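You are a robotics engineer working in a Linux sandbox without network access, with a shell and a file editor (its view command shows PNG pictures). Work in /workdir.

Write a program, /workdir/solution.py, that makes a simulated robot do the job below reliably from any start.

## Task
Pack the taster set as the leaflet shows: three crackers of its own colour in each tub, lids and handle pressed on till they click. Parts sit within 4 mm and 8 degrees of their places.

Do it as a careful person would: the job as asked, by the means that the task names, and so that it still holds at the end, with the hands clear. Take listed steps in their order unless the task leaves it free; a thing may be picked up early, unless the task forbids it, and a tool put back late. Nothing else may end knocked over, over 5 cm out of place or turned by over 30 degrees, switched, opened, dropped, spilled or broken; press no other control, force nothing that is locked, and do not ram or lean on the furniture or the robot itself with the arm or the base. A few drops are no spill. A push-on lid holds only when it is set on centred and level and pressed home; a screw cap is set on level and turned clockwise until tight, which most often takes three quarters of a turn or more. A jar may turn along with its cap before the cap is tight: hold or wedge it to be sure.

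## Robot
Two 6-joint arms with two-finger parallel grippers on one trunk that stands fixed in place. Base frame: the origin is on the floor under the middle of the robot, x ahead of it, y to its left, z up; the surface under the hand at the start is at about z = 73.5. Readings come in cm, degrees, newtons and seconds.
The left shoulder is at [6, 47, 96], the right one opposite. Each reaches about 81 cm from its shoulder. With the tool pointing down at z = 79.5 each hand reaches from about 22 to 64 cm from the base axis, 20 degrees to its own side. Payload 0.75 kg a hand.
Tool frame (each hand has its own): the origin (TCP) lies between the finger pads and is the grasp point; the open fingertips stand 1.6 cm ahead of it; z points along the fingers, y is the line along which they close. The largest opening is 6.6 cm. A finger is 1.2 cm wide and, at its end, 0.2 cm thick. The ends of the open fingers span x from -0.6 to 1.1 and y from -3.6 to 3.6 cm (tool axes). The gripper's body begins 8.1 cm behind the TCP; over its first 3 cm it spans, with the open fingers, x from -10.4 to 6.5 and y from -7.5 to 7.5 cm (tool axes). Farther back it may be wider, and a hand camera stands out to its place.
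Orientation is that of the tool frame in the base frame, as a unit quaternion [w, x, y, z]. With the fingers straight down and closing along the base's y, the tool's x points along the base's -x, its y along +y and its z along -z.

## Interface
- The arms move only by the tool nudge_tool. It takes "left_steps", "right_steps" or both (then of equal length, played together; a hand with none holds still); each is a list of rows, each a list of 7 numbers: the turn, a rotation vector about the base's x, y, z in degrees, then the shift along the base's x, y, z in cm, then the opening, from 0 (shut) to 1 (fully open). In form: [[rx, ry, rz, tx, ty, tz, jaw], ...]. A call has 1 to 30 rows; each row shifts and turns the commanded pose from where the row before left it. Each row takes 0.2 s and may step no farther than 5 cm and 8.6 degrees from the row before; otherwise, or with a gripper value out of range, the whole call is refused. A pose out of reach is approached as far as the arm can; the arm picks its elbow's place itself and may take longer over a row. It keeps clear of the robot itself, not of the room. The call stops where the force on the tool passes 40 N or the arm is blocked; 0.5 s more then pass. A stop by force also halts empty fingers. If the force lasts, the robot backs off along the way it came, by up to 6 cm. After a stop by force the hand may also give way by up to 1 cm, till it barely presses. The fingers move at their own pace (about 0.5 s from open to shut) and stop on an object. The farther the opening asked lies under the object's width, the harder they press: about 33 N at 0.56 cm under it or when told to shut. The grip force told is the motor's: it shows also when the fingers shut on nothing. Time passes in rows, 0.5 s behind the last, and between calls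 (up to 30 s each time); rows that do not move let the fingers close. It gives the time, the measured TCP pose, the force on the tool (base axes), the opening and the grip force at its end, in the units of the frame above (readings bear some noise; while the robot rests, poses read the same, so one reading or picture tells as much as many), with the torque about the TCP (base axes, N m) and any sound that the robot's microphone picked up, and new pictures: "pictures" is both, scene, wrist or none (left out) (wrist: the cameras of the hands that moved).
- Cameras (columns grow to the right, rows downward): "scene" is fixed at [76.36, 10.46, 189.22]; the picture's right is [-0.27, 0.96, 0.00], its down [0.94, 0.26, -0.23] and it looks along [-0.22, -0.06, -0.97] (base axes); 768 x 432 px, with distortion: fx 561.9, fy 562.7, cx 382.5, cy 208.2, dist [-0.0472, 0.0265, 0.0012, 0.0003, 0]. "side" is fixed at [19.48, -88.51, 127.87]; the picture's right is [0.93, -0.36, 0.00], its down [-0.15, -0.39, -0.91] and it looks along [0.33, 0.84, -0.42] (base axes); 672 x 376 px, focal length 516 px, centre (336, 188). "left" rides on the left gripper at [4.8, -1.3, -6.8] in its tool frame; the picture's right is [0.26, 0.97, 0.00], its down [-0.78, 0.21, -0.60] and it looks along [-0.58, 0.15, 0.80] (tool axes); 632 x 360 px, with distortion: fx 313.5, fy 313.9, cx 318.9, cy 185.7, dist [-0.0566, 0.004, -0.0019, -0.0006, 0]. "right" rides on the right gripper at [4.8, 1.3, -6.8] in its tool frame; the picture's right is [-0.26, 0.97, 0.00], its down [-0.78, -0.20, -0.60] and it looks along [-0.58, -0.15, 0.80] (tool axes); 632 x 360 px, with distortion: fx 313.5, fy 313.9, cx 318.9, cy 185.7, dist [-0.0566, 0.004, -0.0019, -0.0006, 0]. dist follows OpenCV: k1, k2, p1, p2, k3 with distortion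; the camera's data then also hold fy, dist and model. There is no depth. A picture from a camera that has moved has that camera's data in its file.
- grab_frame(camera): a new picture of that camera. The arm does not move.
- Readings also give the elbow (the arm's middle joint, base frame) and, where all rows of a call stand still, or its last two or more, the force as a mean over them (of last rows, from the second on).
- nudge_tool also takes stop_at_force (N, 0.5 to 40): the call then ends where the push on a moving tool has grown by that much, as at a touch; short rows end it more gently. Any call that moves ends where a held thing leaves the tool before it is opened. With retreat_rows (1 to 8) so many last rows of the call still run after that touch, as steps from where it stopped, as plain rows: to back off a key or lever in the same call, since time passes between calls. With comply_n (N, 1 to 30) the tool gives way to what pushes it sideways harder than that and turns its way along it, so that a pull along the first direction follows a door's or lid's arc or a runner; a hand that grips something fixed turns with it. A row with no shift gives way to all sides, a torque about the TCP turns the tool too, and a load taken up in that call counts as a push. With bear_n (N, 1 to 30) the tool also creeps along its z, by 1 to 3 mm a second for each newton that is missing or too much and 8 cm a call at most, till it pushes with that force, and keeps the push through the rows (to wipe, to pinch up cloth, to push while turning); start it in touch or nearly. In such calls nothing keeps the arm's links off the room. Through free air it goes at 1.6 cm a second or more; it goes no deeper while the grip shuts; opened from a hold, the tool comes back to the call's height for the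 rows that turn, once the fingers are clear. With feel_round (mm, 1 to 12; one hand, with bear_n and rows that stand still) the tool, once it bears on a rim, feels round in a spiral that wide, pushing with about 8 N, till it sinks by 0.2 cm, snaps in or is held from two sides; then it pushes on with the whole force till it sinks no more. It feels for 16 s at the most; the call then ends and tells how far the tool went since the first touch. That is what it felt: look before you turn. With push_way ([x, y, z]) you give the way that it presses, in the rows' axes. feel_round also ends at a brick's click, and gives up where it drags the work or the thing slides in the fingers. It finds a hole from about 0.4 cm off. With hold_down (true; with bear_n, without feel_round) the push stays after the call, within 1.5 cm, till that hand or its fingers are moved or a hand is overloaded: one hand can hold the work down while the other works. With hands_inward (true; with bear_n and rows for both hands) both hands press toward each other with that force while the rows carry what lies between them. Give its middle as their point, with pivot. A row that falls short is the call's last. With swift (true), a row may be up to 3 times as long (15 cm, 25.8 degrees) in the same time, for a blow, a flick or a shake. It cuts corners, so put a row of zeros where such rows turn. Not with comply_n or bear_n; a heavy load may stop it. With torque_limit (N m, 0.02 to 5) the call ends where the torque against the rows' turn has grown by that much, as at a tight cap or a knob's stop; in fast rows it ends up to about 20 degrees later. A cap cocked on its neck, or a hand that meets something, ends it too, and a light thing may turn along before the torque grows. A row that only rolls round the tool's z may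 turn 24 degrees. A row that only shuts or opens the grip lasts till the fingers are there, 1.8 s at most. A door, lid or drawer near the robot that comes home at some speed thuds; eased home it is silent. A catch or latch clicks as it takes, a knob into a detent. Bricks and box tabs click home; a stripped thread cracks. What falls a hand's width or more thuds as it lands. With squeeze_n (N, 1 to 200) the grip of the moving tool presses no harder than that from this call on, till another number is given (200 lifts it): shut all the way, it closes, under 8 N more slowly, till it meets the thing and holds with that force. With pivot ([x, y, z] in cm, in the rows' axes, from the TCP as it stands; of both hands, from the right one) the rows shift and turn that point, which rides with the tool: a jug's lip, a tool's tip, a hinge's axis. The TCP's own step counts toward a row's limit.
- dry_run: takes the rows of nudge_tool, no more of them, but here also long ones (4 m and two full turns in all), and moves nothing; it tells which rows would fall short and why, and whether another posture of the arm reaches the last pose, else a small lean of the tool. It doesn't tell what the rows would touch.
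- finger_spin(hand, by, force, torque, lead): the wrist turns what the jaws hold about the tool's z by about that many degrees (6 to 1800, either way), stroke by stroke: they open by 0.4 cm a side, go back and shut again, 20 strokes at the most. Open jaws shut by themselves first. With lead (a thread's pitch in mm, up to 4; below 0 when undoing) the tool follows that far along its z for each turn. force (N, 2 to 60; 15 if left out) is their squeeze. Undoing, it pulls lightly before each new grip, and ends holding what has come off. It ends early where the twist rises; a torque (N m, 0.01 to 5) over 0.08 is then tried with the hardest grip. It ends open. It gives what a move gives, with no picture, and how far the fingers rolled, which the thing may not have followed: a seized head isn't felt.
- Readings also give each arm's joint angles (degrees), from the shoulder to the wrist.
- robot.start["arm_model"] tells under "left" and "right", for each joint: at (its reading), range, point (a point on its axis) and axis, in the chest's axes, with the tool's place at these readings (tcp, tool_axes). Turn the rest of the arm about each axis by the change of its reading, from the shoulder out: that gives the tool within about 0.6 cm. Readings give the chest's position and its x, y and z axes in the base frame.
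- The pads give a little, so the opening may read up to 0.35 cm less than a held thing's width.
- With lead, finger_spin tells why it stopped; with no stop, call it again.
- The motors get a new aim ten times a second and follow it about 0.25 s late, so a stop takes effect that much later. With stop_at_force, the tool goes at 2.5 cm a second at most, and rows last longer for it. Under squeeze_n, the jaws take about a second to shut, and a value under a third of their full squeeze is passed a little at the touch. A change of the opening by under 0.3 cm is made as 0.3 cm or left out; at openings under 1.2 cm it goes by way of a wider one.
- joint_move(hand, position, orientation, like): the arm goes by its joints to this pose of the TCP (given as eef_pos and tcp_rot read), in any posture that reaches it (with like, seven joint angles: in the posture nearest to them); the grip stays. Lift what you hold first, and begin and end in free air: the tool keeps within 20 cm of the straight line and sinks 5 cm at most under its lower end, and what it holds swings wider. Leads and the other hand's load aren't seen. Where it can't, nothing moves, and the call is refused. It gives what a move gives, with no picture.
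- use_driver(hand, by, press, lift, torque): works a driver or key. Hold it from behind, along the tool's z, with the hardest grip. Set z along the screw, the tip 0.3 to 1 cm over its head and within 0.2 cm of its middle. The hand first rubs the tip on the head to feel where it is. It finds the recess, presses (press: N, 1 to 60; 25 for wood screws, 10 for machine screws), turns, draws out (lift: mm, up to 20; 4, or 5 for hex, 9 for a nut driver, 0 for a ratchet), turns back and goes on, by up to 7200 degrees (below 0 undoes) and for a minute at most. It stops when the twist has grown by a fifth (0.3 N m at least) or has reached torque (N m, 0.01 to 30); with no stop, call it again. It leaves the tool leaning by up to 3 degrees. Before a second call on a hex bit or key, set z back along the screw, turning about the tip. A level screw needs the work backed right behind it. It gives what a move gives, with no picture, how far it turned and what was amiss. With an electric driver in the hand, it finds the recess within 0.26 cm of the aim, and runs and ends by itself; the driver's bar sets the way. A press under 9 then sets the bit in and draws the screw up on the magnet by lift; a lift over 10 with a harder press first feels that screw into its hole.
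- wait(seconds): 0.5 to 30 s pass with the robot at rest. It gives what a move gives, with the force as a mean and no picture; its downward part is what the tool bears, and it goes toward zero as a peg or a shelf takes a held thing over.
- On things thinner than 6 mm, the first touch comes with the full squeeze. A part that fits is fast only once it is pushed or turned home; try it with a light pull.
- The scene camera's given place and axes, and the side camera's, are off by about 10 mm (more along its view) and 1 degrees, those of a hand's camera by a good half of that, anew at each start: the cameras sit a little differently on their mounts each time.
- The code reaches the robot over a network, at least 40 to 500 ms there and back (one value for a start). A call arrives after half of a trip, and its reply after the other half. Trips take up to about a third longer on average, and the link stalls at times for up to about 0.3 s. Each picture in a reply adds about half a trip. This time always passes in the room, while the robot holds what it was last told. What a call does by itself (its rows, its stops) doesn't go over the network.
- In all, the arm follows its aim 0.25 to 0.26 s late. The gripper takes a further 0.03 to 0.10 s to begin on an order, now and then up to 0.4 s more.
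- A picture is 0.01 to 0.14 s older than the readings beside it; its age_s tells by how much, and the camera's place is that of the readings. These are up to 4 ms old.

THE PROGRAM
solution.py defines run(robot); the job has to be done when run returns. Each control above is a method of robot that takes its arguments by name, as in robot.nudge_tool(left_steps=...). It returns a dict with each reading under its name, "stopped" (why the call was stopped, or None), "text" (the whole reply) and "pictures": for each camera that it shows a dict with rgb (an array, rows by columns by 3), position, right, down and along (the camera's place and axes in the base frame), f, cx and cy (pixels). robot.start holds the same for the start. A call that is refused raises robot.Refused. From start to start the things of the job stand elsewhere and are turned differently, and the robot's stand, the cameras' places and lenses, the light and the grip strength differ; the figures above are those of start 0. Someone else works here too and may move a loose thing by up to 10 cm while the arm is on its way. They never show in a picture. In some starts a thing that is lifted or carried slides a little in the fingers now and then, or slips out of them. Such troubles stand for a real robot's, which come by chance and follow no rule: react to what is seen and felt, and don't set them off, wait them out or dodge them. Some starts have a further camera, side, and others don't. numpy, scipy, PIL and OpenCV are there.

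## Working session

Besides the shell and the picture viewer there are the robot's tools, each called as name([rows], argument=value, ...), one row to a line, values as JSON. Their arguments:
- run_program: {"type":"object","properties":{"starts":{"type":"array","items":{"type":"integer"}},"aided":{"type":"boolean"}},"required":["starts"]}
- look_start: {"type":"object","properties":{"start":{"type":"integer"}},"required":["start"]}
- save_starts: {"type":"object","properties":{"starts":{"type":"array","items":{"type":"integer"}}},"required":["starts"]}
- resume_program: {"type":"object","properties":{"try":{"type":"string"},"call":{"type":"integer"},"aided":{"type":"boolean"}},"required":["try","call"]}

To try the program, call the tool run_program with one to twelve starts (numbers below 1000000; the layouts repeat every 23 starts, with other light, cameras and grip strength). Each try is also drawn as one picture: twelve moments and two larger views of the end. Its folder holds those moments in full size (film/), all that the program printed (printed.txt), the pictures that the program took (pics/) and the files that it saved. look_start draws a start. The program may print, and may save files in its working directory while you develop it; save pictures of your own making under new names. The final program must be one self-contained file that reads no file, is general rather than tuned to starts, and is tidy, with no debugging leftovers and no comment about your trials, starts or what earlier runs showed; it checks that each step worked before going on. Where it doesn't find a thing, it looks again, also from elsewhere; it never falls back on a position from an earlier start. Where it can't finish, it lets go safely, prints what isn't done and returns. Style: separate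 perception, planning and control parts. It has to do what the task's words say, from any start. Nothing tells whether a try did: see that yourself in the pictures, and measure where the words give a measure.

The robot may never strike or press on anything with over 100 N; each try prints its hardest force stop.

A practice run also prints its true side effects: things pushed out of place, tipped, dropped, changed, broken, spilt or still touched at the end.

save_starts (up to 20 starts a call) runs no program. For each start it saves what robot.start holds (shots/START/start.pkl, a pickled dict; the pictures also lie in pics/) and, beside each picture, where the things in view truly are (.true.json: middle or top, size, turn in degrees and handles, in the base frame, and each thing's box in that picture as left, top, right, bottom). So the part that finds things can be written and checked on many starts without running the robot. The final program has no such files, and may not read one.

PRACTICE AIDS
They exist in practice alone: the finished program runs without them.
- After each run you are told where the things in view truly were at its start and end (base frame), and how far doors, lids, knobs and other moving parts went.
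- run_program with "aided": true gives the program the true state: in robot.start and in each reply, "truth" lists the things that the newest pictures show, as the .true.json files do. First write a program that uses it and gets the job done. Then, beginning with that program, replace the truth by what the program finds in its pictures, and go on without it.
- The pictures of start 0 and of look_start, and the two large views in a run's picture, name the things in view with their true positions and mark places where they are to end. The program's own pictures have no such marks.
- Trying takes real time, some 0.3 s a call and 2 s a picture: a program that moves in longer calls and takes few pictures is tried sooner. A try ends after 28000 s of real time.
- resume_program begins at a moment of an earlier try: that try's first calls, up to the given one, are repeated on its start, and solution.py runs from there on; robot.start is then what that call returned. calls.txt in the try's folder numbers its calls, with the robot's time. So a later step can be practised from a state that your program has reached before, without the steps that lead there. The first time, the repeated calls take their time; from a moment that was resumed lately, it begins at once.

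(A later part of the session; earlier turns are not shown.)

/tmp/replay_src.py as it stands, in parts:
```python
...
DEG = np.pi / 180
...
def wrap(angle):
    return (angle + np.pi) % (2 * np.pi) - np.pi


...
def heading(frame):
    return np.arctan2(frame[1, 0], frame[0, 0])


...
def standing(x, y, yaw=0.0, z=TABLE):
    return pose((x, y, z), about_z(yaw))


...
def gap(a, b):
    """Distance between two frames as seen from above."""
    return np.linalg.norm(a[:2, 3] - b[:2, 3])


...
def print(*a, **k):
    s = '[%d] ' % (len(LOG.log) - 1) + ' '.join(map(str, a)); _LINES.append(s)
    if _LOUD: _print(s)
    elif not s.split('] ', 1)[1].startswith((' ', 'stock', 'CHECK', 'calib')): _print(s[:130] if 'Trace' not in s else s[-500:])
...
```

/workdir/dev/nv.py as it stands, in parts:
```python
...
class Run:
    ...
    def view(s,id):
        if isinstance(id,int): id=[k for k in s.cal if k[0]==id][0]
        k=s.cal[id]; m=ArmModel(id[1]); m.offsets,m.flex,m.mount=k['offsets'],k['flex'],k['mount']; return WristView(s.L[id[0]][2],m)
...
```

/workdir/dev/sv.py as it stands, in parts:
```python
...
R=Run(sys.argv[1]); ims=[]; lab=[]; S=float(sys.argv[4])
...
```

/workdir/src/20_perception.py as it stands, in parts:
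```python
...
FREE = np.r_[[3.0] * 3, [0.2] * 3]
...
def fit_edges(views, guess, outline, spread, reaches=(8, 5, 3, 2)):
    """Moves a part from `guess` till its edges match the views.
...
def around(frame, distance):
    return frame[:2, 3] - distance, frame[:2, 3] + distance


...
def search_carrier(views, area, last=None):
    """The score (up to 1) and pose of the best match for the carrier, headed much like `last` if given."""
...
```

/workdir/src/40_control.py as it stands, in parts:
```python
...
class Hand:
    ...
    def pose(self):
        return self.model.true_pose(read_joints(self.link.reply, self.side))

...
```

```bash
cd /workdir && ls . dev runs | head -300 | tr '\n' ' '; echo; cat dev/mk.py dev/ed.py dev/job.py dev/harness.py dev/cp.py dev/rp.py dev/sv.py dev/nv.py
```

```text
.: __pycache__ dev pics runs shots solution.py src src_old1 src_old2 src_old3 src_old4 start0 v  dev: base.py car.json carba.py carfit.py col.py cp.py e1.py e2.py e3.py e4.py e5.py ed.py errfit.py fing.pkl fing.py fr2.py fr3.py fr4.py fric.py gba.pkl gba.py gba2.pkl gba2.py gba3.py harness.py ho.py job.py kin.py kp.py lg.py m11.pkl mk.py mont.py nv.py pf.py plot.py poses.pkl rp.py show.py sv.py t1.py t10.py t11.py t12.py t13.py t14.py t15.py t16.py t2.py t3.py t4.py t5.py t6.py t7.py t8.py t9.py tr.py vis.py x1.py x10.py x11.py x12.py x2.py x3.py x4.py x5.py x6.py x7.py x8.py x9.py xbase.py  runs: 003_start0 004_start20 005_start15 005_start19 006_start15 007_start15 008_start15 009_start15 010_start15 011_start15 012_start15 013_start15 014_start15 015_start15 016_start15 017_start15 018_start15 019_start1 020_start1 021_start1 022_start2 022_start3 022_start4 022_start5 022_start6 022_start7 023_start7 024_start10 024_start11 024_start12 024_start13 024_start14 024_start16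 024_start17 024_start2 024_start3 024_start5 024_start8 024_start9 025_start11 025_start12 025_start14 025_start3 025_start5 025_start9 026_start10832 026_start11661 026_start2303 026_start3156 026_start4014 026_start4867 026_start5706 026_start6568 026_start7422 026_start8274 026_start9126 026_start9980 
"""mk.py EXPERIMENT|job [RUN[_START] CALL]"""
import sys,glob,pickle,py_compile
a=sys.argv[1:]; parts=sorted(glob.glob('/workdir/src/*.py'))
s=''.join(open(f).read() for f in parts)
if a[0]!='final':
    s+=open('/workdir/dev/xbase.py').read()+open(f'/workdir/dev/{a[0]}.py').read()
    st,fr='',0
    if len(a)>1:
        r=a[1].split('_'); d=sorted(glob.glob('/workdir/runs/%03d_start%s'%(int(r[0]),r[1] if len(r)>1 else '*')))[0]; fr=int(a[2])
        N=pickle.load(open(d+'/notes.pkl','rb'))[0]; c={i:k['data'] for i,t,k in N if t=='checkpoint'}
        if fr not in c: sys.exit(f'checkpoints: {list(c)}')
        st=c[fr]
    s+=f'\n_STATE={st!r}\n_FROM={fr}\n'+open('/workdir/dev/harness.py').read()
open('/workdir/solution.py','w').write(s); py_compile.compile('/workdir/solution.py',doraise=True)
def sub(f,a,b):
    f={'g':'10_geometry','p':'20_perception','l':'30_planning','c':'40_control','j':'50_job'}.get(f,f); f=f if '/' in f else f'/workdir/src/{f}.py'
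    s=open(f).read(); assert s.count(a)==1,(f,a,s.count(a)); open(f,'w').write(s.replace(a,b))
def between(f,a,b,new):
    """replace from the start of a up to (not including) b"""
    f={'g':'10_geometry','p':'20_perception','l':'30_planning','c':'40_control','j':'50_job'}.get(f,f); f=f if '/' in f else f'/workdir/src/{f}.py'
    s=open(f).read(); assert s.count(a)==1,(f,a,s.count(a)); i=s.index(a); j=s.index(b,i+1) if b else len(s); open(f,'w').write(s[:i]+new+s[j:])

def _wrap(owner,name,after=None,before=None):
    f=owner[name] if isinstance(owner,dict) else owner.__dict__[name]; static=isinstance(f,staticmethod); f=f.__func__ if static else f
    def g(*a,**k):
        s=before(*a,**k) if before else None
        r=f(*a,**k)
        if after: after(r,s,*a,**k)
        return r
    if isinstance(owner,dict): owner[name]=g
    else: setattr(owner,name,staticmethod(g) if static else g)
G_=globals(); FITS=[]
def _fit(r,s,views,guess,outline,spread,*a):
    FITS.append(r); del FITS[:-3]
_wrap(G_,'fit_edges',_fit)
def fs(): return '(%d %.2f)'%(FITS[-1].agreeing,FITS[-1].share) if FITS else ''
def _plan(r,s,*a,**k):
    if r: print('  plan',r.side,'cost %.1f lean %.0f az %.0f>%.0f'%(r.cost,azimuth_and_lean(r.grasp)[1]/DEG,*[wrap(azimuth_and_lean(T)[0]-bearing(r.side,T[:3,3]))/DEG for T in(r.grasp,r.release)]))
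for n in('plan_transfer','plan_carrier','plan_handover'): _wrap(G_,n,_plan)
def _stock(r,s,b,views,known):
    note('stock',ids=[v.id for v in views]); T=[t for n,k,rep in LOG.log[-40:] for t in rep.get('truth') or []]; o=[]
    for p in b.parts:
        if p.packed: continue
        ts=[t for t in T if t['name']==tname(p)]
        o.append('%s %s'%(p,None if p.frame is None else (p.frame[:2,3].round(1).tolist(),round(float(min([np.linalg.norm(p.frame[:2,3]-t['centre'][:2]) for t in ts] or [-1])),1))))
    print('stock','; '.join(o),'stand',None if b.stand.frame is None else (b.stand.frame[:2,3],round(heading(b.stand.frame)/DEG)))
_wrap(Bench,'take_stock',_stock)
def _again(r,s,b,view,p):
    note('again',id=view.id,part=(p.kind,p.colour),last=p.frame,found=r); print('  find',p,None if r is None else r[:3,3]-p.frame[:3,3],fs(),terr(p,r))
_wrap(Bench,'find_again',_again)
def _held(r,s,views,p,tool,held):
    view=views[0]
    if r is not None and p.kind!='cracker': p.fit(views,tool@r,np.r_[[.1]*3,[.5*DEG]*3])
    if p.kind=='handle': note('handle',ids=[v.id for v in views],last=tool@held,found=None if r is None else tool@r)
    else: note('held',id=view.id,part=(p.kind,p.colour),last=held,found=r)
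    print('  held',None if r is None else dd(r,held),fs(),terr(p,tool@(held if r is None else r)))
    if r is not None and (np.linalg.norm(dd(r,held)[:3])>.7 or np.linalg.norm(dd(r,held)[3:])>5): print('!! SLID',p,dd(r,held))
def _ontub(r,s,view,p,tub):
    note('seated',id=view.id,part=(p.kind,p.colour),last=tub@LID_ON_TUB,found=r); print('  on tub',p,dd(FITS[-1].frame,tub@LID_ON_TUB),r is not None,fs(),terr(p,FITS[-1].frame))
_wrap(G_,'locate_on_tub',_ontub)
_wrap(G_,'locate_held',_held)
def _seated(r,s,view,p,socket):
    note('seated',id=view.id,part=(p.kind,p.colour),last=socket,found=r); print('  seated',p,dd(FITS[-1].frame,socket),r is not None,fs(),terr(p,FITS[-1].frame))
_wrap(G_,'locate_seated',_seated)
def _car(r,s,view,guess,filled):
    note('carrier',id=view.id,last=guess,filled=filled,found=r and r.frame); print('  carrier',r and dd(r.frame,guess),fs(),terr(Part('carrier','pink'),r.frame if r else guess))
_wrap(G_,'locate_carrier',_car)
def _hd(r,s,views,guess,sunk):
    note('handle',ids=[v.id for v in views],last=guess,found=r); print('  handle',r is not None,dd(FITS[-1].frame,guess),fs(),terr(Part('handle','pink'),FITS[-1].frame))
_wrap(G_,'locate_standing_handle',_hd)
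def _cal(r,s,j,side,w): h=j.hands[side]; print('calibrated',h.side,h.model.offsets/DEG,h.model.flex/DEG,'res',np.linalg.norm(j.calibration.solve(),axis=1).round(1))
_wrap(Worker,'calibrate',_cal)
def _arr(r,s,h,tool,tol,points=((0,0,0),),**k):
    note('arrive',n=len(LOG.log)-s,tol=tol)
    if len(LOG.log)-s>4: print('  arrive',len(LOG.log)-s,(apply(h.pose,points)-apply(tool,points)).ravel(),dd(h.pose,tool)[3:])
_wrap(Hand,'arrive',_arr,lambda *a,**k:len(LOG.log))
def _low(r,s,h,tool): h._low=dd(h.pose,tool)
_wrap(Hand,'lower',_low)
_wrap(Hand,'take',lambda r,s,h,t,g:print('  grip',h.width,LOG.log[-1][2][h.side+'_grasp_force'],'at',getattr(h,'_low',None)))
_press=Hand.press
def press(h,tool,point,forces):
    n=len(LOG.log)
    try: r=_press(h,tool,point,forces)
    finally:
        for _,k,rep in LOG.log[n:]: print('     press',apply(h.model.true_pose(read_joints(rep,h.side)),point)-apply(tool,point),rep[h.side+'_force'],rep.get('heard') or '')
    return r
Hand.press=press
def _go(h,o):
    h._off=None if h.load is None else (h.pose@h.held)[:3,3]
    if h.load is not None: print('  let go',h.load,h._off,'F',LOG.log[-1][2][h.side+'_force'],'w',h.opening)
_wrap(Hand,'let_go',None,_go)
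def _call(r,s,l,c,**k):
    if l.reply['stopped'] or (l.reply.get('heard') or 'snap')!='snap': print('!!',l.reply['stopped'],l.reply.get('heard'))
    for t in l.reply.get('truth') or []:
        if 'cracker' in t['name']: continue
        old=SEEN.get(t['name']); SEEN[t['name']]=t
        if old and abs(t['foot_top_z'][0]-TABLE)<.2 and abs(old['foot_top_z'][0]-TABLE)<.2 and np.hypot(*np.subtract(t['centre'],old['centre'])[:2])>.45: print('!! MOVED',t['name'],old['centre'],old['yaw'],t['centre'],t['yaw'],t['tilt'])
SEEN={}
_wrap(Link,'call',_call)
def inside(b):
    c=LOG.truth.get('pink tub carrier')
    if not c: return
    C=inverse(tframe(c))
    if abs(wrap(heading(tframe(c))-heading(b.carrier.frame)))>2: C=pose(axes=about_z(np.pi))@C
    print('  IN',[(t['name'].split()[0][0]+t['name'].split()[-1][:2],(p-[SOCKET_X.get(t['name'].split()[0],0),0,0]).round(1).tolist(),t['tilt']) for t in LOG.newest for p in [apply(C,t['centre'])] if abs(p[0])<12 and abs(p[1])<4 and t['name']!='pink tub carrier' and (t['name'].split()[0]==getattr(b,'_c',None) or not hasattr(b,'_c'))])
def run(robot):
    job=resumed(); going=True
    if job is None:
        job=Packer(robot); going=attempt("Getting ready",job.get_ready,ATTEMPTS)
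    job.link.reply=robot.start if _FROM else job.link.reply
    while going and (p:=next_part(job.bench)) is not None:
        checkpoint(job,str(p)); going=job.step(p); job.bench._c=p.colour; inside(job.bench)
    job.finish()

# ---- development harness ----
import pickle as _pk, traceback as _tb, io as _io, base64 as _b64, zlib as _zl, time as _time
np.set_printoptions(precision=2, suppress=True, linewidth=220)
class _Log:
    def __init__(s, robot):
        s._r = robot; s.start = robot.start; s.Refused = robot.Refused; s.log = [('skipped', {}, {})] * _FROM; s.truth = {}; s.newest = []; s.refused = 0
        s._add('start', {}, robot.start)
    def _add(s, name, k, r):
        for t in r.get('truth') or []:
            if 'cracker' not in t['name']: s.truth[t['name']] = t
        if r.get('truth'): s.newest = r['truth']
        for c, p in (r.get('pictures') or {}).items(): p['_id'] = (len(s.log), c)
        r = dict(r)
        r['pictures'] = {c: dict(p, rgb=cv2.imencode('.png', p['rgb'], [cv2.IMWRITE_PNG_COMPRESSION, 1])[1]) for c, p in (r.get('pictures') or {}).items()}
        s.log.append((name, k, r))
    def __getattr__(s, name):
        f = getattr(s._r, name)
        def g(**k):
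            try: r = f(**k)
            except s.Refused as e:
                s.log.append((name, k, {'refused': str(e)})); print('REFUSED', e); raise
            s._add(name, k, r); return r
        return g
_NOTES = []
def note(tag, **k): _NOTES.append((len(LOG.log) - 1, tag, k))
_print = print
_LINES = []
def print(*a, **k):
    s = '[%d] ' % (len(LOG.log) - 1) + ' '.join(map(str, a)); _LINES.append(s)
    if _LOUD: _print(s)
    elif not s.split('] ', 1)[1].startswith((' ', 'stock', 'CHECK', 'calib')): _print(s[:130] if 'Trace' not in s else s[-500:])
_LOUD = __name__ == 'sol'
_vi = View.__init__
def _vinit(s, picture, frame): _vi(s, picture, frame); s.id = picture.get('_id')
View.__init__ = _vinit
_wi = WristView.__init__
def _winit(s, reply, model):
    _wi(s, reply, model); _MODELS[model.side] = model
    note('view', id=s.id, offsets=model.offsets.copy(), flex=model.flex.copy(), mount=model.mount.copy())
WristView.__init__ = _winit
_MODELS = {}
class _P(_pk.Pickler):
    def persistent_id(s, o):
        if o is LOG: return 'robot'
        if isinstance(o, type) and o.__module__ == View.__module__: return 'class ' + o.__name__
        if isinstance(o, dict) and 'rgb' in o: return 'none'
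    def reducer_override(s, o):
        if not isinstance(o, type) and type(o).__module__ == View.__module__ and o is not LOG: return type(o).__new__, (type(o),), o.__dict__
        return NotImplemented
class _U(_pk.Unpickler):
    def persistent_load(s, p): return LOG if p == 'robot' else None if p == 'none' else globals()[p[6:]]
def checkpoint(state, tag=''):
    b = _io.BytesIO(); _P(b).dump((state, LOG.truth)); note('checkpoint', data=_b64.b64encode(_zl.compress(b.getvalue())).decode()); print('CHECKPOINT', tag)
def resumed():
    if not _STATE: return None
    state, LOG.truth = _U(_io.BytesIO(_zl.decompress(_b64.b64decode(_STATE)))).load()
    return state
_run = run
def run(robot):
    global LOG
    LOG = _Log(robot); t0 = _time.time()
    try: _run(LOG)
    except Exception: print(_tb.format_exc())
    finally:
        print('real s', round(_time.time() - t0), 'cpu', round(_time.process_time()))
        open('dbg.txt', 'w').write('\n'.join(_LINES) + '\n')
        _pk.dump(LOG.log, open('log.pkl', 'wb'))
        _pk.dump((_NOTES, {k: (m.offsets, m.flex, m.mount) for k, m in _MODELS.items()}), open('notes.pkl', 'wb'))
"""state(run,call): the job at a checkpoint, under the current code"""
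from rp import *
def state(run,fr):
    g,fr=build(run,fr); L=load(*run.split('_')); g['LOG']=g['_Log'](Fake(L,fr)); job=g['resumed'](); job.link.reply=g['LOG'].start
    return g,job
"""rp.py RUN[_START] [FROM]: replays the current code on a run's logged replies"""
import sys,subprocess,os; sys.path.insert(0,'/workdir/dev')
from lg import *
class End(BaseException): pass
class Fake:
    class Refused(Exception): pass
    def __init__(s,L,i): s.L=L; s.i=i; s.start=s.conv(L[i][2])
    def conv(s,r):
        r=dict(r); r['pictures']={c:dict(p,rgb=p['rgb']) for c,p in r.get('pictures',{}).items()}; return r
    def __getattr__(s,name):
        def f(**k):
            s.i+=1
            if s.i>=len(s.L): raise End('log ended')
            n,kk,r=s.L[s.i]
            if n!=name or set(k)!=set(kk): raise End(f'diverged at {s.i}: {name} {list(k)} vs {n} {list(kk)}')
            if 'refused' in r: raise s.Refused(r['refused'])
            return s.conv(r)
        return f
def build(run,fr=0,x='job'):
    s=''.join(open(f).read() for f in sorted(glob.glob('/workdir/src/*.py')))+open('/workdir/dev/xbase.py').read()+open(f'/workdir/dev/{x}.py').read()
    st=''
    if fr:
        N=pickle.load(open(rundir(*run.split('_'))+'/notes.pkl','rb'))[0]; c={i:k['data'] for i,t,k in N if t=='checkpoint'}
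        fr=max(i for i in c if i<=fr); st=c[fr]
    s+=f'\n_STATE={st!r}\n_FROM={fr}\n'+open('/workdir/dev/harness.py').read()
    open('/tmp/replay_src.py','w').write(s); g={'__name__':'sol'}; exec(compile(s,'/tmp/replay_src.py','exec'),g); return g,fr
def replay(g,run,fr):
    L=load(*run.split('_')); g['LOG']=g['_Log'](Fake(L,fr))
    try: g['_run'](g['LOG'])
    except End as e: print(e)
if __name__=='__main__':
    g,fr=build(sys.argv[1],int(sys.argv[2]) if len(sys.argv)>2 else 0); replay(g,sys.argv[1],fr)
"""sv.py RUN out cols ids...: overlays of what was fitted in these calls"""
from nv import *
R=Run(sys.argv[1]); ims=[]; lab=[]; S=float(sys.argv[4])
for i in map(int,sys.argv[5:]):
    v=R.view(i); items=[]
    for j,t,k in R.N:
        if k.get('id')==v_id(v,i) if 0 else (k.get('id') or (None,))[0]==i or any(x[0]==i for x in k.get('ids',[])):
            F=k.get('found'); F=k.get('last') if F is None else F
            if t in('again','seated','held'):
                items.append(((v.tool@F if t=='held' else F),partial(LOOKS[k['part'][0]].edges,colour=k['part'][1])))
            if t=='carrier': items.append((F,partial(carrier_edges,filled=k['filled'])))
            if t=='handle' and abs(F[2,3]-TABLE)<30 and F[2,3]>70: items.append((F,handle_edges))
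    ims.append(draw(v,items,S)); lab.append(i)
mont(ims,int(sys.argv[3]),sys.argv[2],1,lab)
"""views of a run with the calibration that they had"""
from pf import *
class Run:
    def __init__(s,run):
        run=str(run); s.name=run; s.L=load(*run.split('_')); s.N=pickle.load(open(rundir(*run.split('_'))+'/notes.pkl','rb'))[0]
        s.cal={k['id']:k for i,t,k in s.N if t=='view'}
    def notes(s,tag): return [k for i,t,k in s.N if t==tag]
    def view(s,id):
        if isinstance(id,int): id=[k for k in s.cal if k[0]==id][0]
        k=s.cal[id]; m=ArmModel(id[1]); m.offsets,m.flex,m.mount=k['offsets'],k['flex'],k['mount']; return WristView(s.L[id[0]][2],m)
    def truth(s,id): return s.L[id[0]][2].get('truth') or []
def tframe(t): return standing(*t['centre'][:2],t['yaw']*DEG,t['foot_top_z'][0])
def tname(kind,c): return {'tub':c+' taster tub','lid':c+' taster lid','cracker':c+' wheel cracker','carrier':'pink tub carrier','handle':'pink carrier handle'}[kind]
def draw(v,items,S=1.5):
    im=np.clip(v.rgb[...,::-1],0,255).astype(np.uint8).copy(); im[v.hidden>0]=(im[v.hidden>0]*.6+[60,0,0]).astype(np.uint8); im=cv2.resize(im,None,fx=S,fy=S,interpolation=cv2.INTER_CUBIC)
    for F,outline in items:
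        for e in outline(apply(inverse(F),v.eye)):
            if len(e.points):
                for p in v.project(apply(F,e.points)):
                    if abs(p).max()<3000: cv2.circle(im,tuple(np.round(((p+.5)*S-.5)*4).astype(int)),5,(255,255,0),-1,cv2.LINE_AA,2)
    return im
```

```bash
cd /workdir && cat runs/026_start11661/dbg.txt | cut -c1-220 | head -90; cat dev/xbase.py
```

```text
[4]   carrier [-0.74  1.06 -0.06 -0.18  0.15 -2.49] (338 0.97) Terr [-0.14 -0.54 -0.06] tilt 0
[5]   carrier [-0.07 -0.03 -0.17 -0.19  0.38 -0.11] (329 0.97) Terr [-0.12 -0.47 -0.17] tilt 0
[6]   carrier [-0.12  0.09  0.04  0.28 -0.09 -0.01] (339 0.99) Terr [-0.09  0.04  0.04] tilt 0
[7]   carrier [ 0.02 -0.02 -0.02  0.01  0.04  0.01] (282 0.98) Terr [-0.03 -0.08 -0.02] tilt 0
[8]   carrier [ 0.04 -0.02  0.07  0.13  0.1   0.1 ] (314 0.97) Terr [ 0.   -0.08  0.07] tilt 0
[8] calibrated left [-0.   -0.33  0.58  0.42 -0.07 -0.9 ] [ 0.   -0.02  0.01 -0.13  0.04  0.  ] res [0.4 0.8 0.7 0.3 0.4]
[14]   carrier [ 0.05 -0.68 -0.77 -1.3   0.92  0.03] (327 0.99) Terr [-0.06 -0.71 -0.77] tilt 0
[15]   carrier [-0.06  0.14  0.12  0.1  -0.08  0.16] (346 0.98) Terr [0.12 0.49 0.12] tilt 0
[16]   carrier [ 0.02 -0.    0.02 -0.05 -0.05 -0.09] (325 0.98) Terr [0.29 0.45 0.02] tilt 0
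[17]   carrier [-0.01  0.03 -0.03  0.03 -0.2   0.01] (340 0.99) Terr [ 0.27  0.49 -0.03] tilt 0
[18]   carrier [ 0.01 -0.05  0.02 -0.15 -0.12 -0.27] (269 0.98) Terr [0.28 0.4  0.02] tilt 0
[18] calibrated right [ 0.42  0.07 -0.28 -0.05 -1.29  0.17] [ 0.   -0.   -0.01  0.11 -0.01 -0.  ] res [0.5 0.8 0.7 0.4 0.5 0.3 0.6 0.4 0.7 0.8]
[24] stock green tub ([62.7, -13.4], 0.7); orange tub ([53.2, -31.3], 0.7); red tub ([38.5, -17.6], 0.6); green cracker ([58.2, 32.7], 0.7); orange cracker ([52.8, 32.0], 0.6); red cracker ([57.2, 38.7], 0.7); green crac
[24] CHECKPOINT red tub
[24]   plan left cost 5.1 lean 25 az 4>31
[24]   plan left cost 5.1 lean 25 az 4>31
[26]   carrier [ 0.    0.07  0.06 -0.   -0.29  0.21] (126 0.52) Terr [0.3  0.55 0.06] tilt 0
[29]   carrier None (80 0.45) Terr [0.3  0.55 0.  ] tilt 0
[29] Packing the red tub: the carrier is not where it was.
[47]   carrier [ 0.05  0.04  0.01 -0.09 -0.13 -1.37] (345 0.98) Terr [0.25 0.44 0.01] tilt 0
[47]   seated green tub [-0.53 -0.17 -0.01  0.01 -0.05 -0.  ] False (31 0.18) Terr [-3.5  12.95  0.69] tilt 0
[47]   seated green tub [-0.31 -0.06 -0.   -0.11 -0.05 -0.  ] False (32 0.22) Terr [-3.28 13.07  0.7 ] tilt 0
[47]   seated orange tub [-0.24  0.14 -0.01 -0.01  0.19 -0.  ] False (34 0.19) Terr [ 6.81 38.18  0.69] tilt 0
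[47]   seated orange tub [-0.45  0.29 -0.01 -0.27 -0.04 -0.  ] False (41 0.23) Terr [ 6.6  38.33  0.69] tilt 0
[47]   seated red tub [ 0.45 -0.02  0.01  0.02  0.18  0.  ] False (17 0.17) Terr [22.53 31.54  0.71] tilt 0
[47]   seated red tub [-0.44 -0.96 -0.02  0.4  -0.5  -0.  ] False (35 0.20) Terr [21.64 30.6   0.68] tilt 0
[47] stock green tub ([62.7, -13.5], 0.6); orange tub ([53.2, -31.3], 0.7); red tub ([38.5, -17.6], 0.6); green cracker ([58.1, 32.7], 0.7); orange cracker ([62.6, 39.3], 0.8); red cracker ([61.7, 44.5], 0.6); green crac
[47]   IN []
[47] CHECKPOINT orange tub
[47]   plan left cost 5.1 lean 25 az 4>31
[47]   plan left cost 5.1 lean 25 az 4>31
[49]   carrier [ 0.01  0.12  0.06 -0.22 -0.27  0.23] (173 0.72) Terr [0.26 0.57 0.06] tilt 0
[51]   carrier None (85 0.46) Terr [0.26 0.57 0.  ] tilt 0
[51] Packing the orange tub: the carrier is not where it was.
[69]   carrier [ 0.04  0.03 -0.02 -0.2  -0.07 -1.33] (344 0.97) Terr [ 0.24  0.43 -0.02] tilt 0
[69]   seated green tub [-0.46 -0.15 -0.    0.13 -0.02  0.  ] False (35 0.20) Terr [-3.44 12.97  0.7 ] tilt 0
[69]   seated green tub [-0.32 -0.03 -0.    0.12 -0.01  0.  ] False (23 0.16) Terr [-3.3  13.08  0.7 ] tilt 0
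[69]   seated orange tub [-0.27  0.07 -0.01 -0.02  0.12  0.  ] False (27 0.15) Terr [ 6.77 38.1   0.69] tilt 0
[69]   seated orange tub [-0.5   0.33 -0.01 -0.15 -0.08 -0.  ] False (40 0.23) Terr [ 6.55 38.36  0.69] tilt 0
[69]   seated red tub [ 0.52 -0.12  0.01  0.02  0.23  0.  ] False (21 0.22) Terr [22.58 31.43  0.71] tilt 0
[69]   seated red tub [-0.46 -1.02 -0.03  0.36 -0.29  0.  ] False (39 0.22) Terr [21.61 30.53  0.67] tilt 0
[69] stock green tub ([62.7, -13.5], 0.6); orange tub ([53.2, -31.3], 0.7); red tub ([38.5, -17.6], 0.6); green cracker ([50.8, 43.2], 0.5); orange cracker ([62.6, 39.3], 0.7); red cracker ([61.7, 44.4], 0.6); green crac
[69]   IN []
[69] CHECKPOINT green tub
[69]   plan left cost 5.1 lean 25 az 4>31
[69]   plan left cost 5.1 lean 25 az 4>31
[71]   carrier [ 0.06  0.13  0.08 -0.06 -0.32  0.3 ] (178 0.74) Terr [0.3  0.56 0.08] tilt 0
[73]   carrier None (81 0.44) Terr [0.3  0.56 0.  ] tilt 0
[73] Packing the green tub: the carrier is not where it was.
[91]   carrier [ 0.08  0.05 -0.   -0.1  -0.22 -1.43] (345 0.98) Terr [ 0.28  0.45 -0.  ] tilt 0
[91]   seated green tub [-0.43 -0.25 -0.    0.05 -0.17  0.  ] False (37 0.21) Terr [-3.39 12.89  0.7 ] tilt 0
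[91]   seated green tub [-0.24 -0.01 -0.   -0.01 -0.07 -0.  ] False (30 0.21) Terr [-3.2  13.12  0.7 ] tilt 0
[91]   seated orange tub [-0.22 -0.24 -0.01  0.2   0.1  -0.  ] False (31 0.18) Terr [ 6.86 37.82  0.69] tilt 0
[91]   seated orange tub [-0.48  0.36 -0.01 -0.29 -0.03 -0.  ] False (42 0.24) Terr [ 6.6  38.41  0.69] tilt 0
[91]   seated red tub [ 0.5  -0.06  0.01 -0.08  0.19  0.  ] False (20 0.19) Terr [22.61 31.51  0.71] tilt 0
[91]   seated red tub [-0.5  -0.91 -0.02  0.42 -0.6  -0.  ] False (33 0.19) Terr [21.61 30.66  0.68] tilt 0
[91] stock green tub ([62.6, -13.5], 0.6); orange tub ([53.2, -31.3], 0.7); red tub ([38.5, -17.6], 0.6); green cracker ([50.8, 43.3], 0.5); orange cracker ([62.7, 39.3], 0.7); red cracker ([61.7, 44.5], 0.6); green crac
[91]   IN []
[91] CHECKPOINT red tub
[91]   plan left cost 5.1 lean 25 az 4>31
[91]   plan left cost 5.1 lean 25 az 4>31
[93]   carrier [ 0.05  0.13  0.06 -0.07 -0.44  0.36] (175 0.72) Terr [0.33 0.59 0.06] tilt 0
[96]   carrier None (79 0.44) Terr [0.33 0.59 0.  ] tilt 0
[96] Packing the red tub: the carrier is not where it was.
[114]   carrier [ 0.07  0.06  0.02 -0.09 -0.16 -1.3 ] (345 0.98) Terr [0.27 0.46 0.02] tilt 0
[114]   seated green tub [-0.42 -0.24 -0.   -0.02 -0.08 -0.  ] False (29 0.16) Terr [-3.36 12.9   0.7 ] tilt 0
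[114]   seated green tub [-0.25  0.04 -0.    0.06 -0.04  0.  ] False (24 0.17) Terr [-3.19 13.18  0.7 ] tilt 0
[114]   seated orange tub [-0.19  0.1  -0.01  0.06  0.17 -0.  ] False (26 0.15) Terr [ 6.88 38.16  0.69] tilt 0
[114]   seated orange tub [-0.49  0.35 -0.01 -0.23  0.01 -0.  ] False (39 0.22) Terr [ 6.58 38.41  0.69] tilt 0
[114]   seated red tub [ 0.52 -0.07  0.01  0.01  0.22  0.  ] False (17 0.16) Terr [22.61 31.51  0.71] tilt 0
[114]   seated red tub [-0.49 -0.8  -0.02  0.41 -0.6  -0.  ] False (38 0.22) Terr [21.6  30.77  0.68] tilt 0
[114] stock green tub ([62.7, -13.5], 0.6); orange tub ([53.3, -31.3], 0.7); red tub ([38.5, -17.6], 0.6); green cracker ([58.1, 32.7], 0.7); orange cracker ([62.6, 39.3], 0.8); red cracker ([49.9, 48.3], 0.6); green cra
[114]   IN []
[114] CHECKPOINT orange tub
[114]   plan left cost 5.1 lean 25 az 4>31
[114]   plan left cost 5.1 lean 25 az 4>31
[116]   carrier [ 0.08  0.05  0.11 -0.11 -0.41  0.23] (176 0.73) Terr [0.35 0.51 0.11] tilt 0
[118]   carrier None (77 0.44) Terr [0.35 0.51 0.  ] tilt 0
[118] Packing the orange tub: the carrier is not where it was.
[136]   carrier [ 0.1   0.06  0.05 -0.07 -0.25 -1.37] (346 0.98) Terr [0.3  0.46 0.05] tilt 0
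[136]   seated green tub [-0.46 -0.15 -0.    0.17 -0.2   0.  ] False (30 0.17) Terr [-3.39 12.99  0.7 ] tilt 0
[136]   seated green tub [-0.26 -0.06 -0.01  0.14  0.05  0.  ] False (22 0.15) Terr [-3.19 13.08  0.69] tilt 0
[136]   seated orange tub [-0.24  0.2  -0.01 -0.02  0.22 -0.  ] False (28 0.16) Terr [ 6.86 38.26  0.69] tilt 0
[136]   seated orange tub [-0.46  0.39 -0.   -0.1  -0.11 -0.  ] False (38 0.22) Terr [ 6.64 38.44  0.7 ] tilt 0
[136]   seated red tub [ 0.41  0.11  0.01 -0.07  0.2   0.  ] False (22 0.22) Terr [22.54 31.68  0.71] tilt 0
[136]   seated red tub [-0.43 -0.91 -0.02  0.4  -0.44 -0.  ] False (39 0.22) Terr [21.7  30.66  0.68] tilt 0
[136] stock green tub ([62.7, -13.5], 0.6); orange tub ([53.2, -31.3], 0.7); red tub ([38.5, -17.6], 0.5); green cracker ([50.7, 43.3], 0.6); orange cracker ([55.4, 49.6], 0.7); red cracker ([61.6, 44.5], 0.6); green cra
[136]   IN []
[136] CHECKPOINT green tub
[136]   plan left cost 5.1 lean 25 az 4>31

def dd(a,b): return difference(a,b)*np.r_[1,1,1,[57.3]*3]
def tframe(t): return standing(*t['centre'][:2],t['yaw']*DEG,t['foot_top_z'][0])
def tname(p): return {'tub':p.colour+' taster tub','lid':p.colour+' taster lid','cracker':p.colour+' wheel cracker','carrier':'pink tub carrier','handle':'pink carrier handle'}.get(p.kind,'?')
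def tnear(p,F=None):
    F=p.frame if F is None else F
    ts=[t for t in LOG.newest if t['name']==tname(p)]
    return min(ts,key=lambda t:np.linalg.norm(tframe(t)[:3,3]-F[:3,3])) if ts and F is not None else None
def terr(p,F=None):
    F=p.frame if F is None else F; t=tnear(p,F)
    return 'T?' if t is None else 'Terr %s tilt %s'%(F[:3,3]-tframe(t)[:3,3],t['tilt'])
```

```bash
cd /workdir && grep -h "  carrier" runs/026_*/dbg.txt | sed -E 's/.*\(([0-9]+) ([0-9.]+)\).*/\2/' | sort -n | uniq -c | tr '\n' ';'; echo; for d in runs/026_*; do echo $d $(grep -h "  carrier" $d/dbg.txt | sed -E 's/.*\(([0-9]+) ([0-9.]+)\).*/\2/' | tr '\n' ' '); done
```

```text
      1 0.31;      1 0.34;      1 0.35;      1 0.39;      1 0.40;      3 0.41;      3 0.44;      2 0.45;      1 0.46;      1 0.47;      2 0.50;      2 0.51;      1 0.52;      1 0.70;      2 0.71;      3 0.72;      2 0.73;      1 0.74;      3 0.75;      1 0.82;      4 0.84;      1 0.86;      1 0.87;      5 0.88;      2 0.89;      1 0.90;      4 0.91;      9 0.92;     13 0.93;     21 0.94;     31 0.95;     33 0.96;     57 0.97;     60 0.98;     30 0.99;      5 1.00;
runs/026_start10832 0.99 0.96 0.97 0.95 0.98 0.98 0.98 0.99 0.98 0.98 0.93 0.92 0.96 0.91 0.95 0.95 0.97 0.97 0.93 0.97 0.97 0.93 0.94 0.97 0.96
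runs/026_start11661 0.97 0.97 0.99 0.98 0.97 0.99 0.98 0.98 0.99 0.98 0.52 0.45 0.98 0.72 0.46 0.97 0.74 0.44 0.98 0.72 0.44 0.98 0.73 0.44 0.98 0.71 0.41 0.97 0.75 0.41 0.98 0.51 0.40 0.98 0.72 0.31 0.97 0.73 0.34 0.97 0.71 0.35 0.98 0.70 0.47 0.97
runs/026_start2303 0.98 0.97 0.98 0.94 0.98 0.98 0.96 0.98 0.99 0.96 0.94 0.91 0.96 0.96 0.97 0.98 0.94 0.97 0.96 0.88 1.00 0.99 0.84
runs/026_start3156 0.97 0.98 0.98 0.96 0.98 0.97 0.99 0.97 0.92 0.96 0.92 0.91 0.95 0.95 0.98 0.97 0.94 0.94 0.98 0.39 0.96 0.98 0.95 0.96 0.95 0.98 0.95
runs/026_start4014 0.98 0.99 0.98 0.98 0.97 0.98 0.96 0.98 0.96 0.98 0.82 0.50 0.95 0.94 0.98 0.97 0.95 0.95 0.99 0.93 0.94 0.94 0.93
runs/026_start4867 0.99 0.99 0.99 0.99 0.97 0.98 0.99 0.98 0.98 0.99 0.84 0.45 0.97 0.95 0.99 0.97 0.95 0.96 0.98 0.93 0.93 0.88 0.97 0.99 0.95
runs/026_start5706 0.99 1.00 0.97 0.97 0.98 0.97 0.97 0.93 0.95 0.95 0.89 0.41 0.96 0.95 0.97 0.97 0.94 0.95 0.95 0.94 0.92 0.97 0.97
runs/026_start6568 0.99 0.98 0.96 0.94 0.97 0.99 0.99 0.99 0.99 0.99 0.91 0.88 0.94 0.93 0.96 0.98 0.94 0.97 0.97 0.92 0.94 0.98 0.99 0.98 1.00 0.97
runs/026_start7422 0.99 0.98 0.98 0.96 0.97 0.96 0.98 0.94 0.98 0.96 0.75 0.50 0.96 0.93 0.95 0.94 0.95 0.96 0.97 0.92 0.88 0.93 0.92
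runs/026_start8274 0.98 0.97 0.97 0.95 0.97 0.84 0.98 0.97 0.96 0.97 0.86 0.84 0.94 0.95 0.96 0.98 0.94 0.96 0.96 0.90 0.93 1.00 0.95
runs/026_start9126 0.97 0.98 0.97 0.96 0.97 0.97 0.96 0.95 0.97 0.97 0.92 0.87 0.95 0.96 0.94 0.98 0.93 0.95 0.95 0.88 0.89 0.95 0.96
runs/026_start9980 0.97 0.99 0.97 0.98 0.98 0.98 0.99 0.98 0.97 0.99 0.75 0.51 0.96 0.94 0.97 0.96 0.95 0.98 0.98 1.00 0.92 0.97 0.95
```

```bash
cd /workdir/dev && cat > u1.py <<'EOF'
from nv import *
import glob,os
for d in sorted(glob.glob('/workdir/runs/026_*')):
    run='26_'+d.split('start')[1]; R=Run(run); o=[]
    for i,t,k in R.N:
        if t=='carrier':
            v=R.view(k['id']); dist=np.linalg.norm(v.eye-k['last'][:3,3])
            if dist<20 and i<60 and not k['filled']:
                f=fit_edges([v],k['last'],partial(carrier_edges,filled=k['filled']),np.r_[[.5]*3,[1.5*DEG]*3])
                o.append('%d d%.0f (%d %.2f)'%(i,dist,f.agreeing,f.share))
    print(run,o)
EOF
python u1.py; python sv.py 26_11661 ../v/a.png 2 1.3 26 29
```

```text
26_10832 ['26 d15 (42 0.14)', '27 d15 (50 0.17)', '28 d15 (282 0.96)', '32 d13 (247 0.91)', '54 d18 (155 0.93)']
26_11661 ['26 d15 (183 0.76)', '29 d11 (106 0.57)', '49 d15 (175 0.73)', '51 d11 (123 0.64)']
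26_2303 ['26 d15 (266 0.94)', '30 d13 (255 0.91)', '52 d16 (100 0.74)']
26_3156 ['25 d14 (255 0.92)', '27 d12 (244 0.91)', '54 d17 (73 0.66)']
26_4014 ['25 d15 (233 0.82)', '27 d11 (169 0.77)', '50 d16 (101 0.80)']
26_4867 ['25 d17 (220 0.84)', '29 d12 (143 0.75)', '54 d18 (111 0.80)']
26_5706 ['26 d18 (272 0.89)', '28 d12 (175 0.79)', '50 d18 (125 0.93)']
26_6568 ['26 d16 (274 0.91)', '28 d13 (232 0.88)', '50 d18 (125 0.86)']
26_7422 ['25 d16 (189 0.76)', '30 d11 (122 0.66)', '57 d17 (100 0.74)']
26_8274 ['26 d15 (239 0.86)', '28 d12 (216 0.84)', '50 d16 (105 0.76)']
26_9126 ['26 d14 (270 0.92)', '28 d12 (243 0.87)']
26_9980 ['26 d17 (194 0.77)', '32 d12 (117 0.66)']
```

View /workdir/v/a.png

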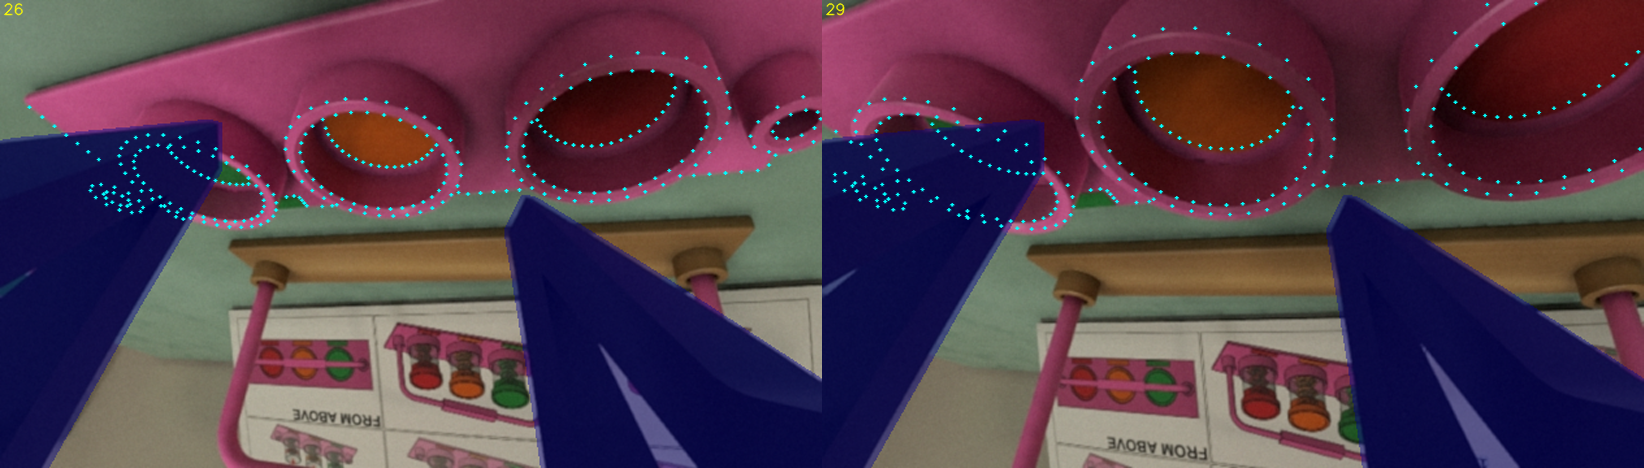

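```bash
cd /workdir/dev && cat > u2.py <<'EOF'
from nv import *
import glob,os,sys
rng=np.random.default_rng(int(sys.argv[1]))
ds=sorted(glob.glob('/workdir/runs/026_*'))[int(sys.argv[1])::2]
for d in ds:
    run='26_'+d.split('start')[1]; R=Run(run); o=[]; n=0
    for i,t,k in R.N:
        if t=='carrier':
            v=R.view(k['id']); dist=np.linalg.norm(v.eye-k['last'][:3,3])
            if dist<16 and i<35 and not k['filled']:
                e=partial(carrier_edges,filled=k['filled'])
                T=k['found'] if k['found'] is not None else k['last']
                T=standing(*T[:2,3],heading(T))
                for trial in range(8):
                    a=rng.uniform(0,2*np.pi); r=rng.uniform(1,10)
                    g=standing(*(T[:2,3]+r*np.array([np.cos(a),np.sin(a)])),heading(T)+rng.uniform(-25,25)*DEG)
                    if trial==0: g=T@pose((7.2,0,0))
                    f=fit_edges([v],g,e,np.r_[[.5]*3,[1.5*DEG]*3])
                    sc,m=search_carrier([v],around(g,13))
                    f2=fit_edges([v],m,e,FREE,(12,8,5,3,2,2))
                    ok=lambda f:'R' if gap(f.frame,T)<.5 and abs(wrap(heading(f.frame)-heading(T)))<.05 else 'w'
                    o.append('%s%d/%.2f %s%d/%.2f s%.2f'%(ok(f),f.agreeing,f.share,ok(f2),f2.agreeing,f2.share,sc))
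                print(run,i,'d%.0f'%dist,' | '.join(o)); o=[]
EOF
(python u2.py 0 > /tmp/a0 & python u2.py 1 > /tmp/a1; wait); cat /tmp/a0 /tmp/a1
```

```text
26_10832 26 d15 w90/0.74 R216/0.93 s0.68 | w60/0.16 R216/0.93 s0.67 | w6/0.07 R216/0.93 s0.67 | w63/0.19 R216/0.93 s0.67 | w55/0.22 R216/0.93 s0.67 | w19/0.11 R216/0.93 s0.67 | w34/0.18 R216/0.93 s0.67 | w16/0.07 R216/0.93 s0.68
26_10832 27 d15 w98/0.77 R221/0.92 s0.69 | w110/0.31 R221/0.92 s0.69 | w15/0.12 R221/0.92 s0.68 | w13/0.13 R221/0.92 s0.69 | w16/0.16 R221/0.92 s0.69 | w22/0.13 R221/0.92 s0.68 | w17/0.12 R221/0.92 s0.68 | w38/0.14 R221/0.92 s0.69
26_10832 28 d15 w145/0.81 R280/0.96 s0.81 | w22/0.12 R280/0.96 s0.80 | w54/0.20 R280/0.96 s0.81 | w33/0.14 R280/0.96 s0.80 | w40/0.15 R280/0.96 s0.81 | w34/0.14 R280/0.96 s0.80 | w7/0.04 R280/0.96 s0.80 | w27/0.08 R280/0.96 s0.80
26_10832 32 d13 w121/0.76 R246/0.90 s0.80 | w13/0.10 R246/0.90 s0.78 | w59/0.17 R246/0.90 s0.80 | w27/0.15 R246/0.90 s0.80 | w13/0.09 R140/0.52 s0.79 | w42/0.14 R246/0.90 s0.80 | w52/0.17 R246/0.90 s0.79 | w20/0.09 R246/0.90 s0.78
26_2303 26 d15 w135/0.80 R266/0.94 s0.80 | w48/0.20 R266/0.94 s0.79 | w11/0.10 R266/0.94 s0.80 | w56/0.25 R266/0.94 s0.79 | w75/0.19 R266/0.94 s0.80 | w74/0.23 R266/0.94 s0.79 | w42/0.19 R266/0.94 s0.80 | w68/0.22 R266/0.94 s0.80
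26_2303 30 d13 w131/0.78 R255/0.91 s0.76 | w34/0.20 R256/0.91 s0.77 | w48/0.18 R255/0.91 s0.75 | w25/0.15 R255/0.91 s0.76 | w34/0.18 R255/0.91 s0.76 | w22/0.21 R256/0.91 s0.76 | w73/0.22 R160/0.58 s0.76 | w4/0.13 R255/0.91 s0.76
26_4014 25 d15 w131/0.69 w178/0.61 s0.74 | w52/0.21 w178/0.61 s0.74 | w46/0.16 R232/0.82 s0.74 | w36/0.21 R232/0.82 s0.74 | w65/0.23 w178/0.61 s0.75 | w72/0.22 w177/0.60 s0.75 | w0/0.00 R232/0.82 s0.74 | w62/0.22 R234/0.83 s0.74
26_4014 27 d11 w86/0.59 w117/0.51 s0.61 | w42/0.18 w101/0.44 s0.61 | w26/0.17 w118/0.51 s0.61 | w40/0.25 w114/0.50 s0.61 | w30/0.13 w118/0.51 s0.61 | w24/0.20 w89/0.39 s0.61 | w2/0.04 w84/0.36 s0.61 | w19/0.12 w102/0.44 s0.61
26_5706 28 d12 w192/0.61 w79/0.37 s0.60 | w76/0.34 w95/0.43 s0.61 | w64/0.30 w90/0.41 s0.61 | w53/0.37 w96/0.45 s0.62 | w29/0.23 w99/0.46 s0.61 | w53/0.30 w94/0.44 s0.60 | w44/0.25 w87/0.40 s0.60 | w71/0.31 w88/0.41 s0.60
26_7422 25 d16 w147/0.68 R187/0.75 s0.77 | w49/0.24 R187/0.75 s0.76 | w47/0.17 w136/0.52 s0.77 | w40/0.20 R168/0.67 s0.77 | w43/0.19 R188/0.76 s0.77 | w19/0.11 R188/0.76 s0.77 | w82/0.24 R188/0.76 s0.77 | w51/0.19 R189/0.76 s0.77
26_7422 30 d11 w90/0.56 w90/0.47 s0.59 | w0/0.00 w91/0.47 s0.59 | w17/0.13 w94/0.49 s0.58 | w51/0.24 w62/0.33 s0.59 | w81/0.35 w97/0.50 s0.59 | w0/0.00 w89/0.46 s0.59 | w18/0.16 w67/0.35 s0.59 | w7/0.11 w95/0.49 s0.58
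26_9126 26 d14 w245/0.64 R270/0.92 s0.79 | w73/0.21 R270/0.92 s0.81 | w0/0.00 R270/0.92 s0.80 | w21/0.15 R270/0.92 s0.80 | w53/0.22 R270/0.92 s0.80 | w83/0.23 R270/0.92 s0.81 | w67/0.24 R270/0.92 s0.79 | w50/0.23 R270/0.92 s0.80
26_9126 28 d12 w222/0.69 R243/0.87 s0.78 | w62/0.19 R243/0.87 s0.79 | w35/0.18 R242/0.86 s0.78 | w41/0.18 R242/0.86 s0.79 | w40/0.14 R243/0.87 s0.79 | w24/0.15 R242/0.86 s0.77 | w9/0.06 R242/0.86 s0.79 | w44/0.16 R242/0.86 s0.77
26_11661 26 d15 w145/0.63 R180/0.74 s0.74 | w49/0.22 R179/0.74 s0.74 | w76/0.33 R125/0.51 s0.74 | w67/0.28 R179/0.74 s0.74 | w14/0.09 R175/0.73 s0.74 | w44/0.18 R180/0.74 s0.74 | w56/0.22 R180/0.75 s0.75 | w50/0.22 R180/0.75 s0.75
26_11661 29 d11 w92/0.54 R80/0.45 s0.69 | w36/0.19 R85/0.48 s0.69 | w22/0.17 R78/0.44 s0.68 | w31/0.16 R76/0.42 s0.68 | w66/0.32 R79/0.45 s0.68 | w57/0.31 w69/0.38 s0.69 | w10/0.10 R70/0.40 s0.68 | w6/0.11 R81/0.46 s0.69
26_3156 25 d14 w130/0.80 R256/0.92 s0.76 | w78/0.27 R255/0.92 s0.78 | w72/0.26 R255/0.92 s0.77 | w60/0.23 R255/0.92 s0.75 | w73/0.27 R255/0.92 s0.78 | w21/0.17 R255/0.92 s0.76 | w37/0.25 R255/0.92 s0.78 | w78/0.25 R255/0.92 s0.78
26_3156 27 d12 w119/0.76 R242/0.90 s0.71 | w121/0.32 R239/0.89 s0.71 | w28/0.17 R244/0.91 s0.70 | w27/0.21 R244/0.91 s0.70 | w82/0.30 R243/0.90 s0.71 | w56/0.29 R244/0.91 s0.71 | w41/0.18 R242/0.90 s0.70 | w99/0.33 R243/0.90 s0.71
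26_4867 29 d12 w97/0.60 w87/0.44 s0.63 | w27/0.18 w86/0.43 s0.64 | w41/0.19 w87/0.44 s0.64 | w15/0.11 w95/0.47 s0.64 | w37/0.14 w87/0.44 s0.64 | w62/0.25 w81/0.41 s0.64 | w29/0.18 w86/0.43 s0.64 | w9/0.12 w93/0.47 s0.64
26_6568 26 d16 w151/0.79 R274/0.91 s0.76 | w40/0.17 R273/0.91 s0.76 | w64/0.22 R273/0.91 s0.77 | w35/0.15 R273/0.91 s0.77 | w114/0.28 R273/0.91 s0.76 | w45/0.20 R273/0.91 s0.76 | w17/0.11 R273/0.91 s0.76 | w34/0.15 R273/0.91 s0.77
26_6568 28 d13 w112/0.72 R232/0.88 s0.77 | w15/0.09 R232/0.88 s0.78 | w82/0.24 R232/0.88 s0.77 | w78/0.28 R232/0.88 s0.78 | w45/0.20 R232/0.88 s0.77 | w56/0.22 R232/0.88 s0.78 | w10/0.09 R232/0.88 s0.77 | w20/0.11 R232/0.88 s0.78
26_8274 26 d15 w232/0.61 R239/0.86 s0.74 | w25/0.13 R240/0.86 s0.75 | w32/0.14 R240/0.86 s0.74 | w9/0.08 R236/0.85 s0.75 | w11/0.05 R239/0.86 s0.74 | w84/0.28 R239/0.86 s0.74 | w66/0.20 R235/0.85 s0.74 | w5/0.04 R240/0.86 s0.75
26_8274 28 d12 w235/0.66 R207/0.81 s0.69 | w49/0.27 R207/0.81 s0.70 | w43/0.17 R216/0.84 s0.69 | w10/0.08 R207/0.81 s0.70 | w40/0.18 R216/0.84 s0.69 | w11/0.08 R216/0.84 s0.69 | w69/0.28 R218/0.85 s0.70 | w18/0.10 R218/0.85 s0.69
26_9980 32 d12 w96/0.58 R90/0.49 s0.64 | w29/0.27 R80/0.44 s0.64 | w46/0.24 R111/0.63 s0.64 | w48/0.23 R80/0.44 s0.65 | w45/0.21 R85/0.47 s0.64 | w21/0.26 R91/0.50 s0.64 | w79/0.32 R92/0.50 s0.64 | w57/0.33 R81/0.45 s0.65
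```

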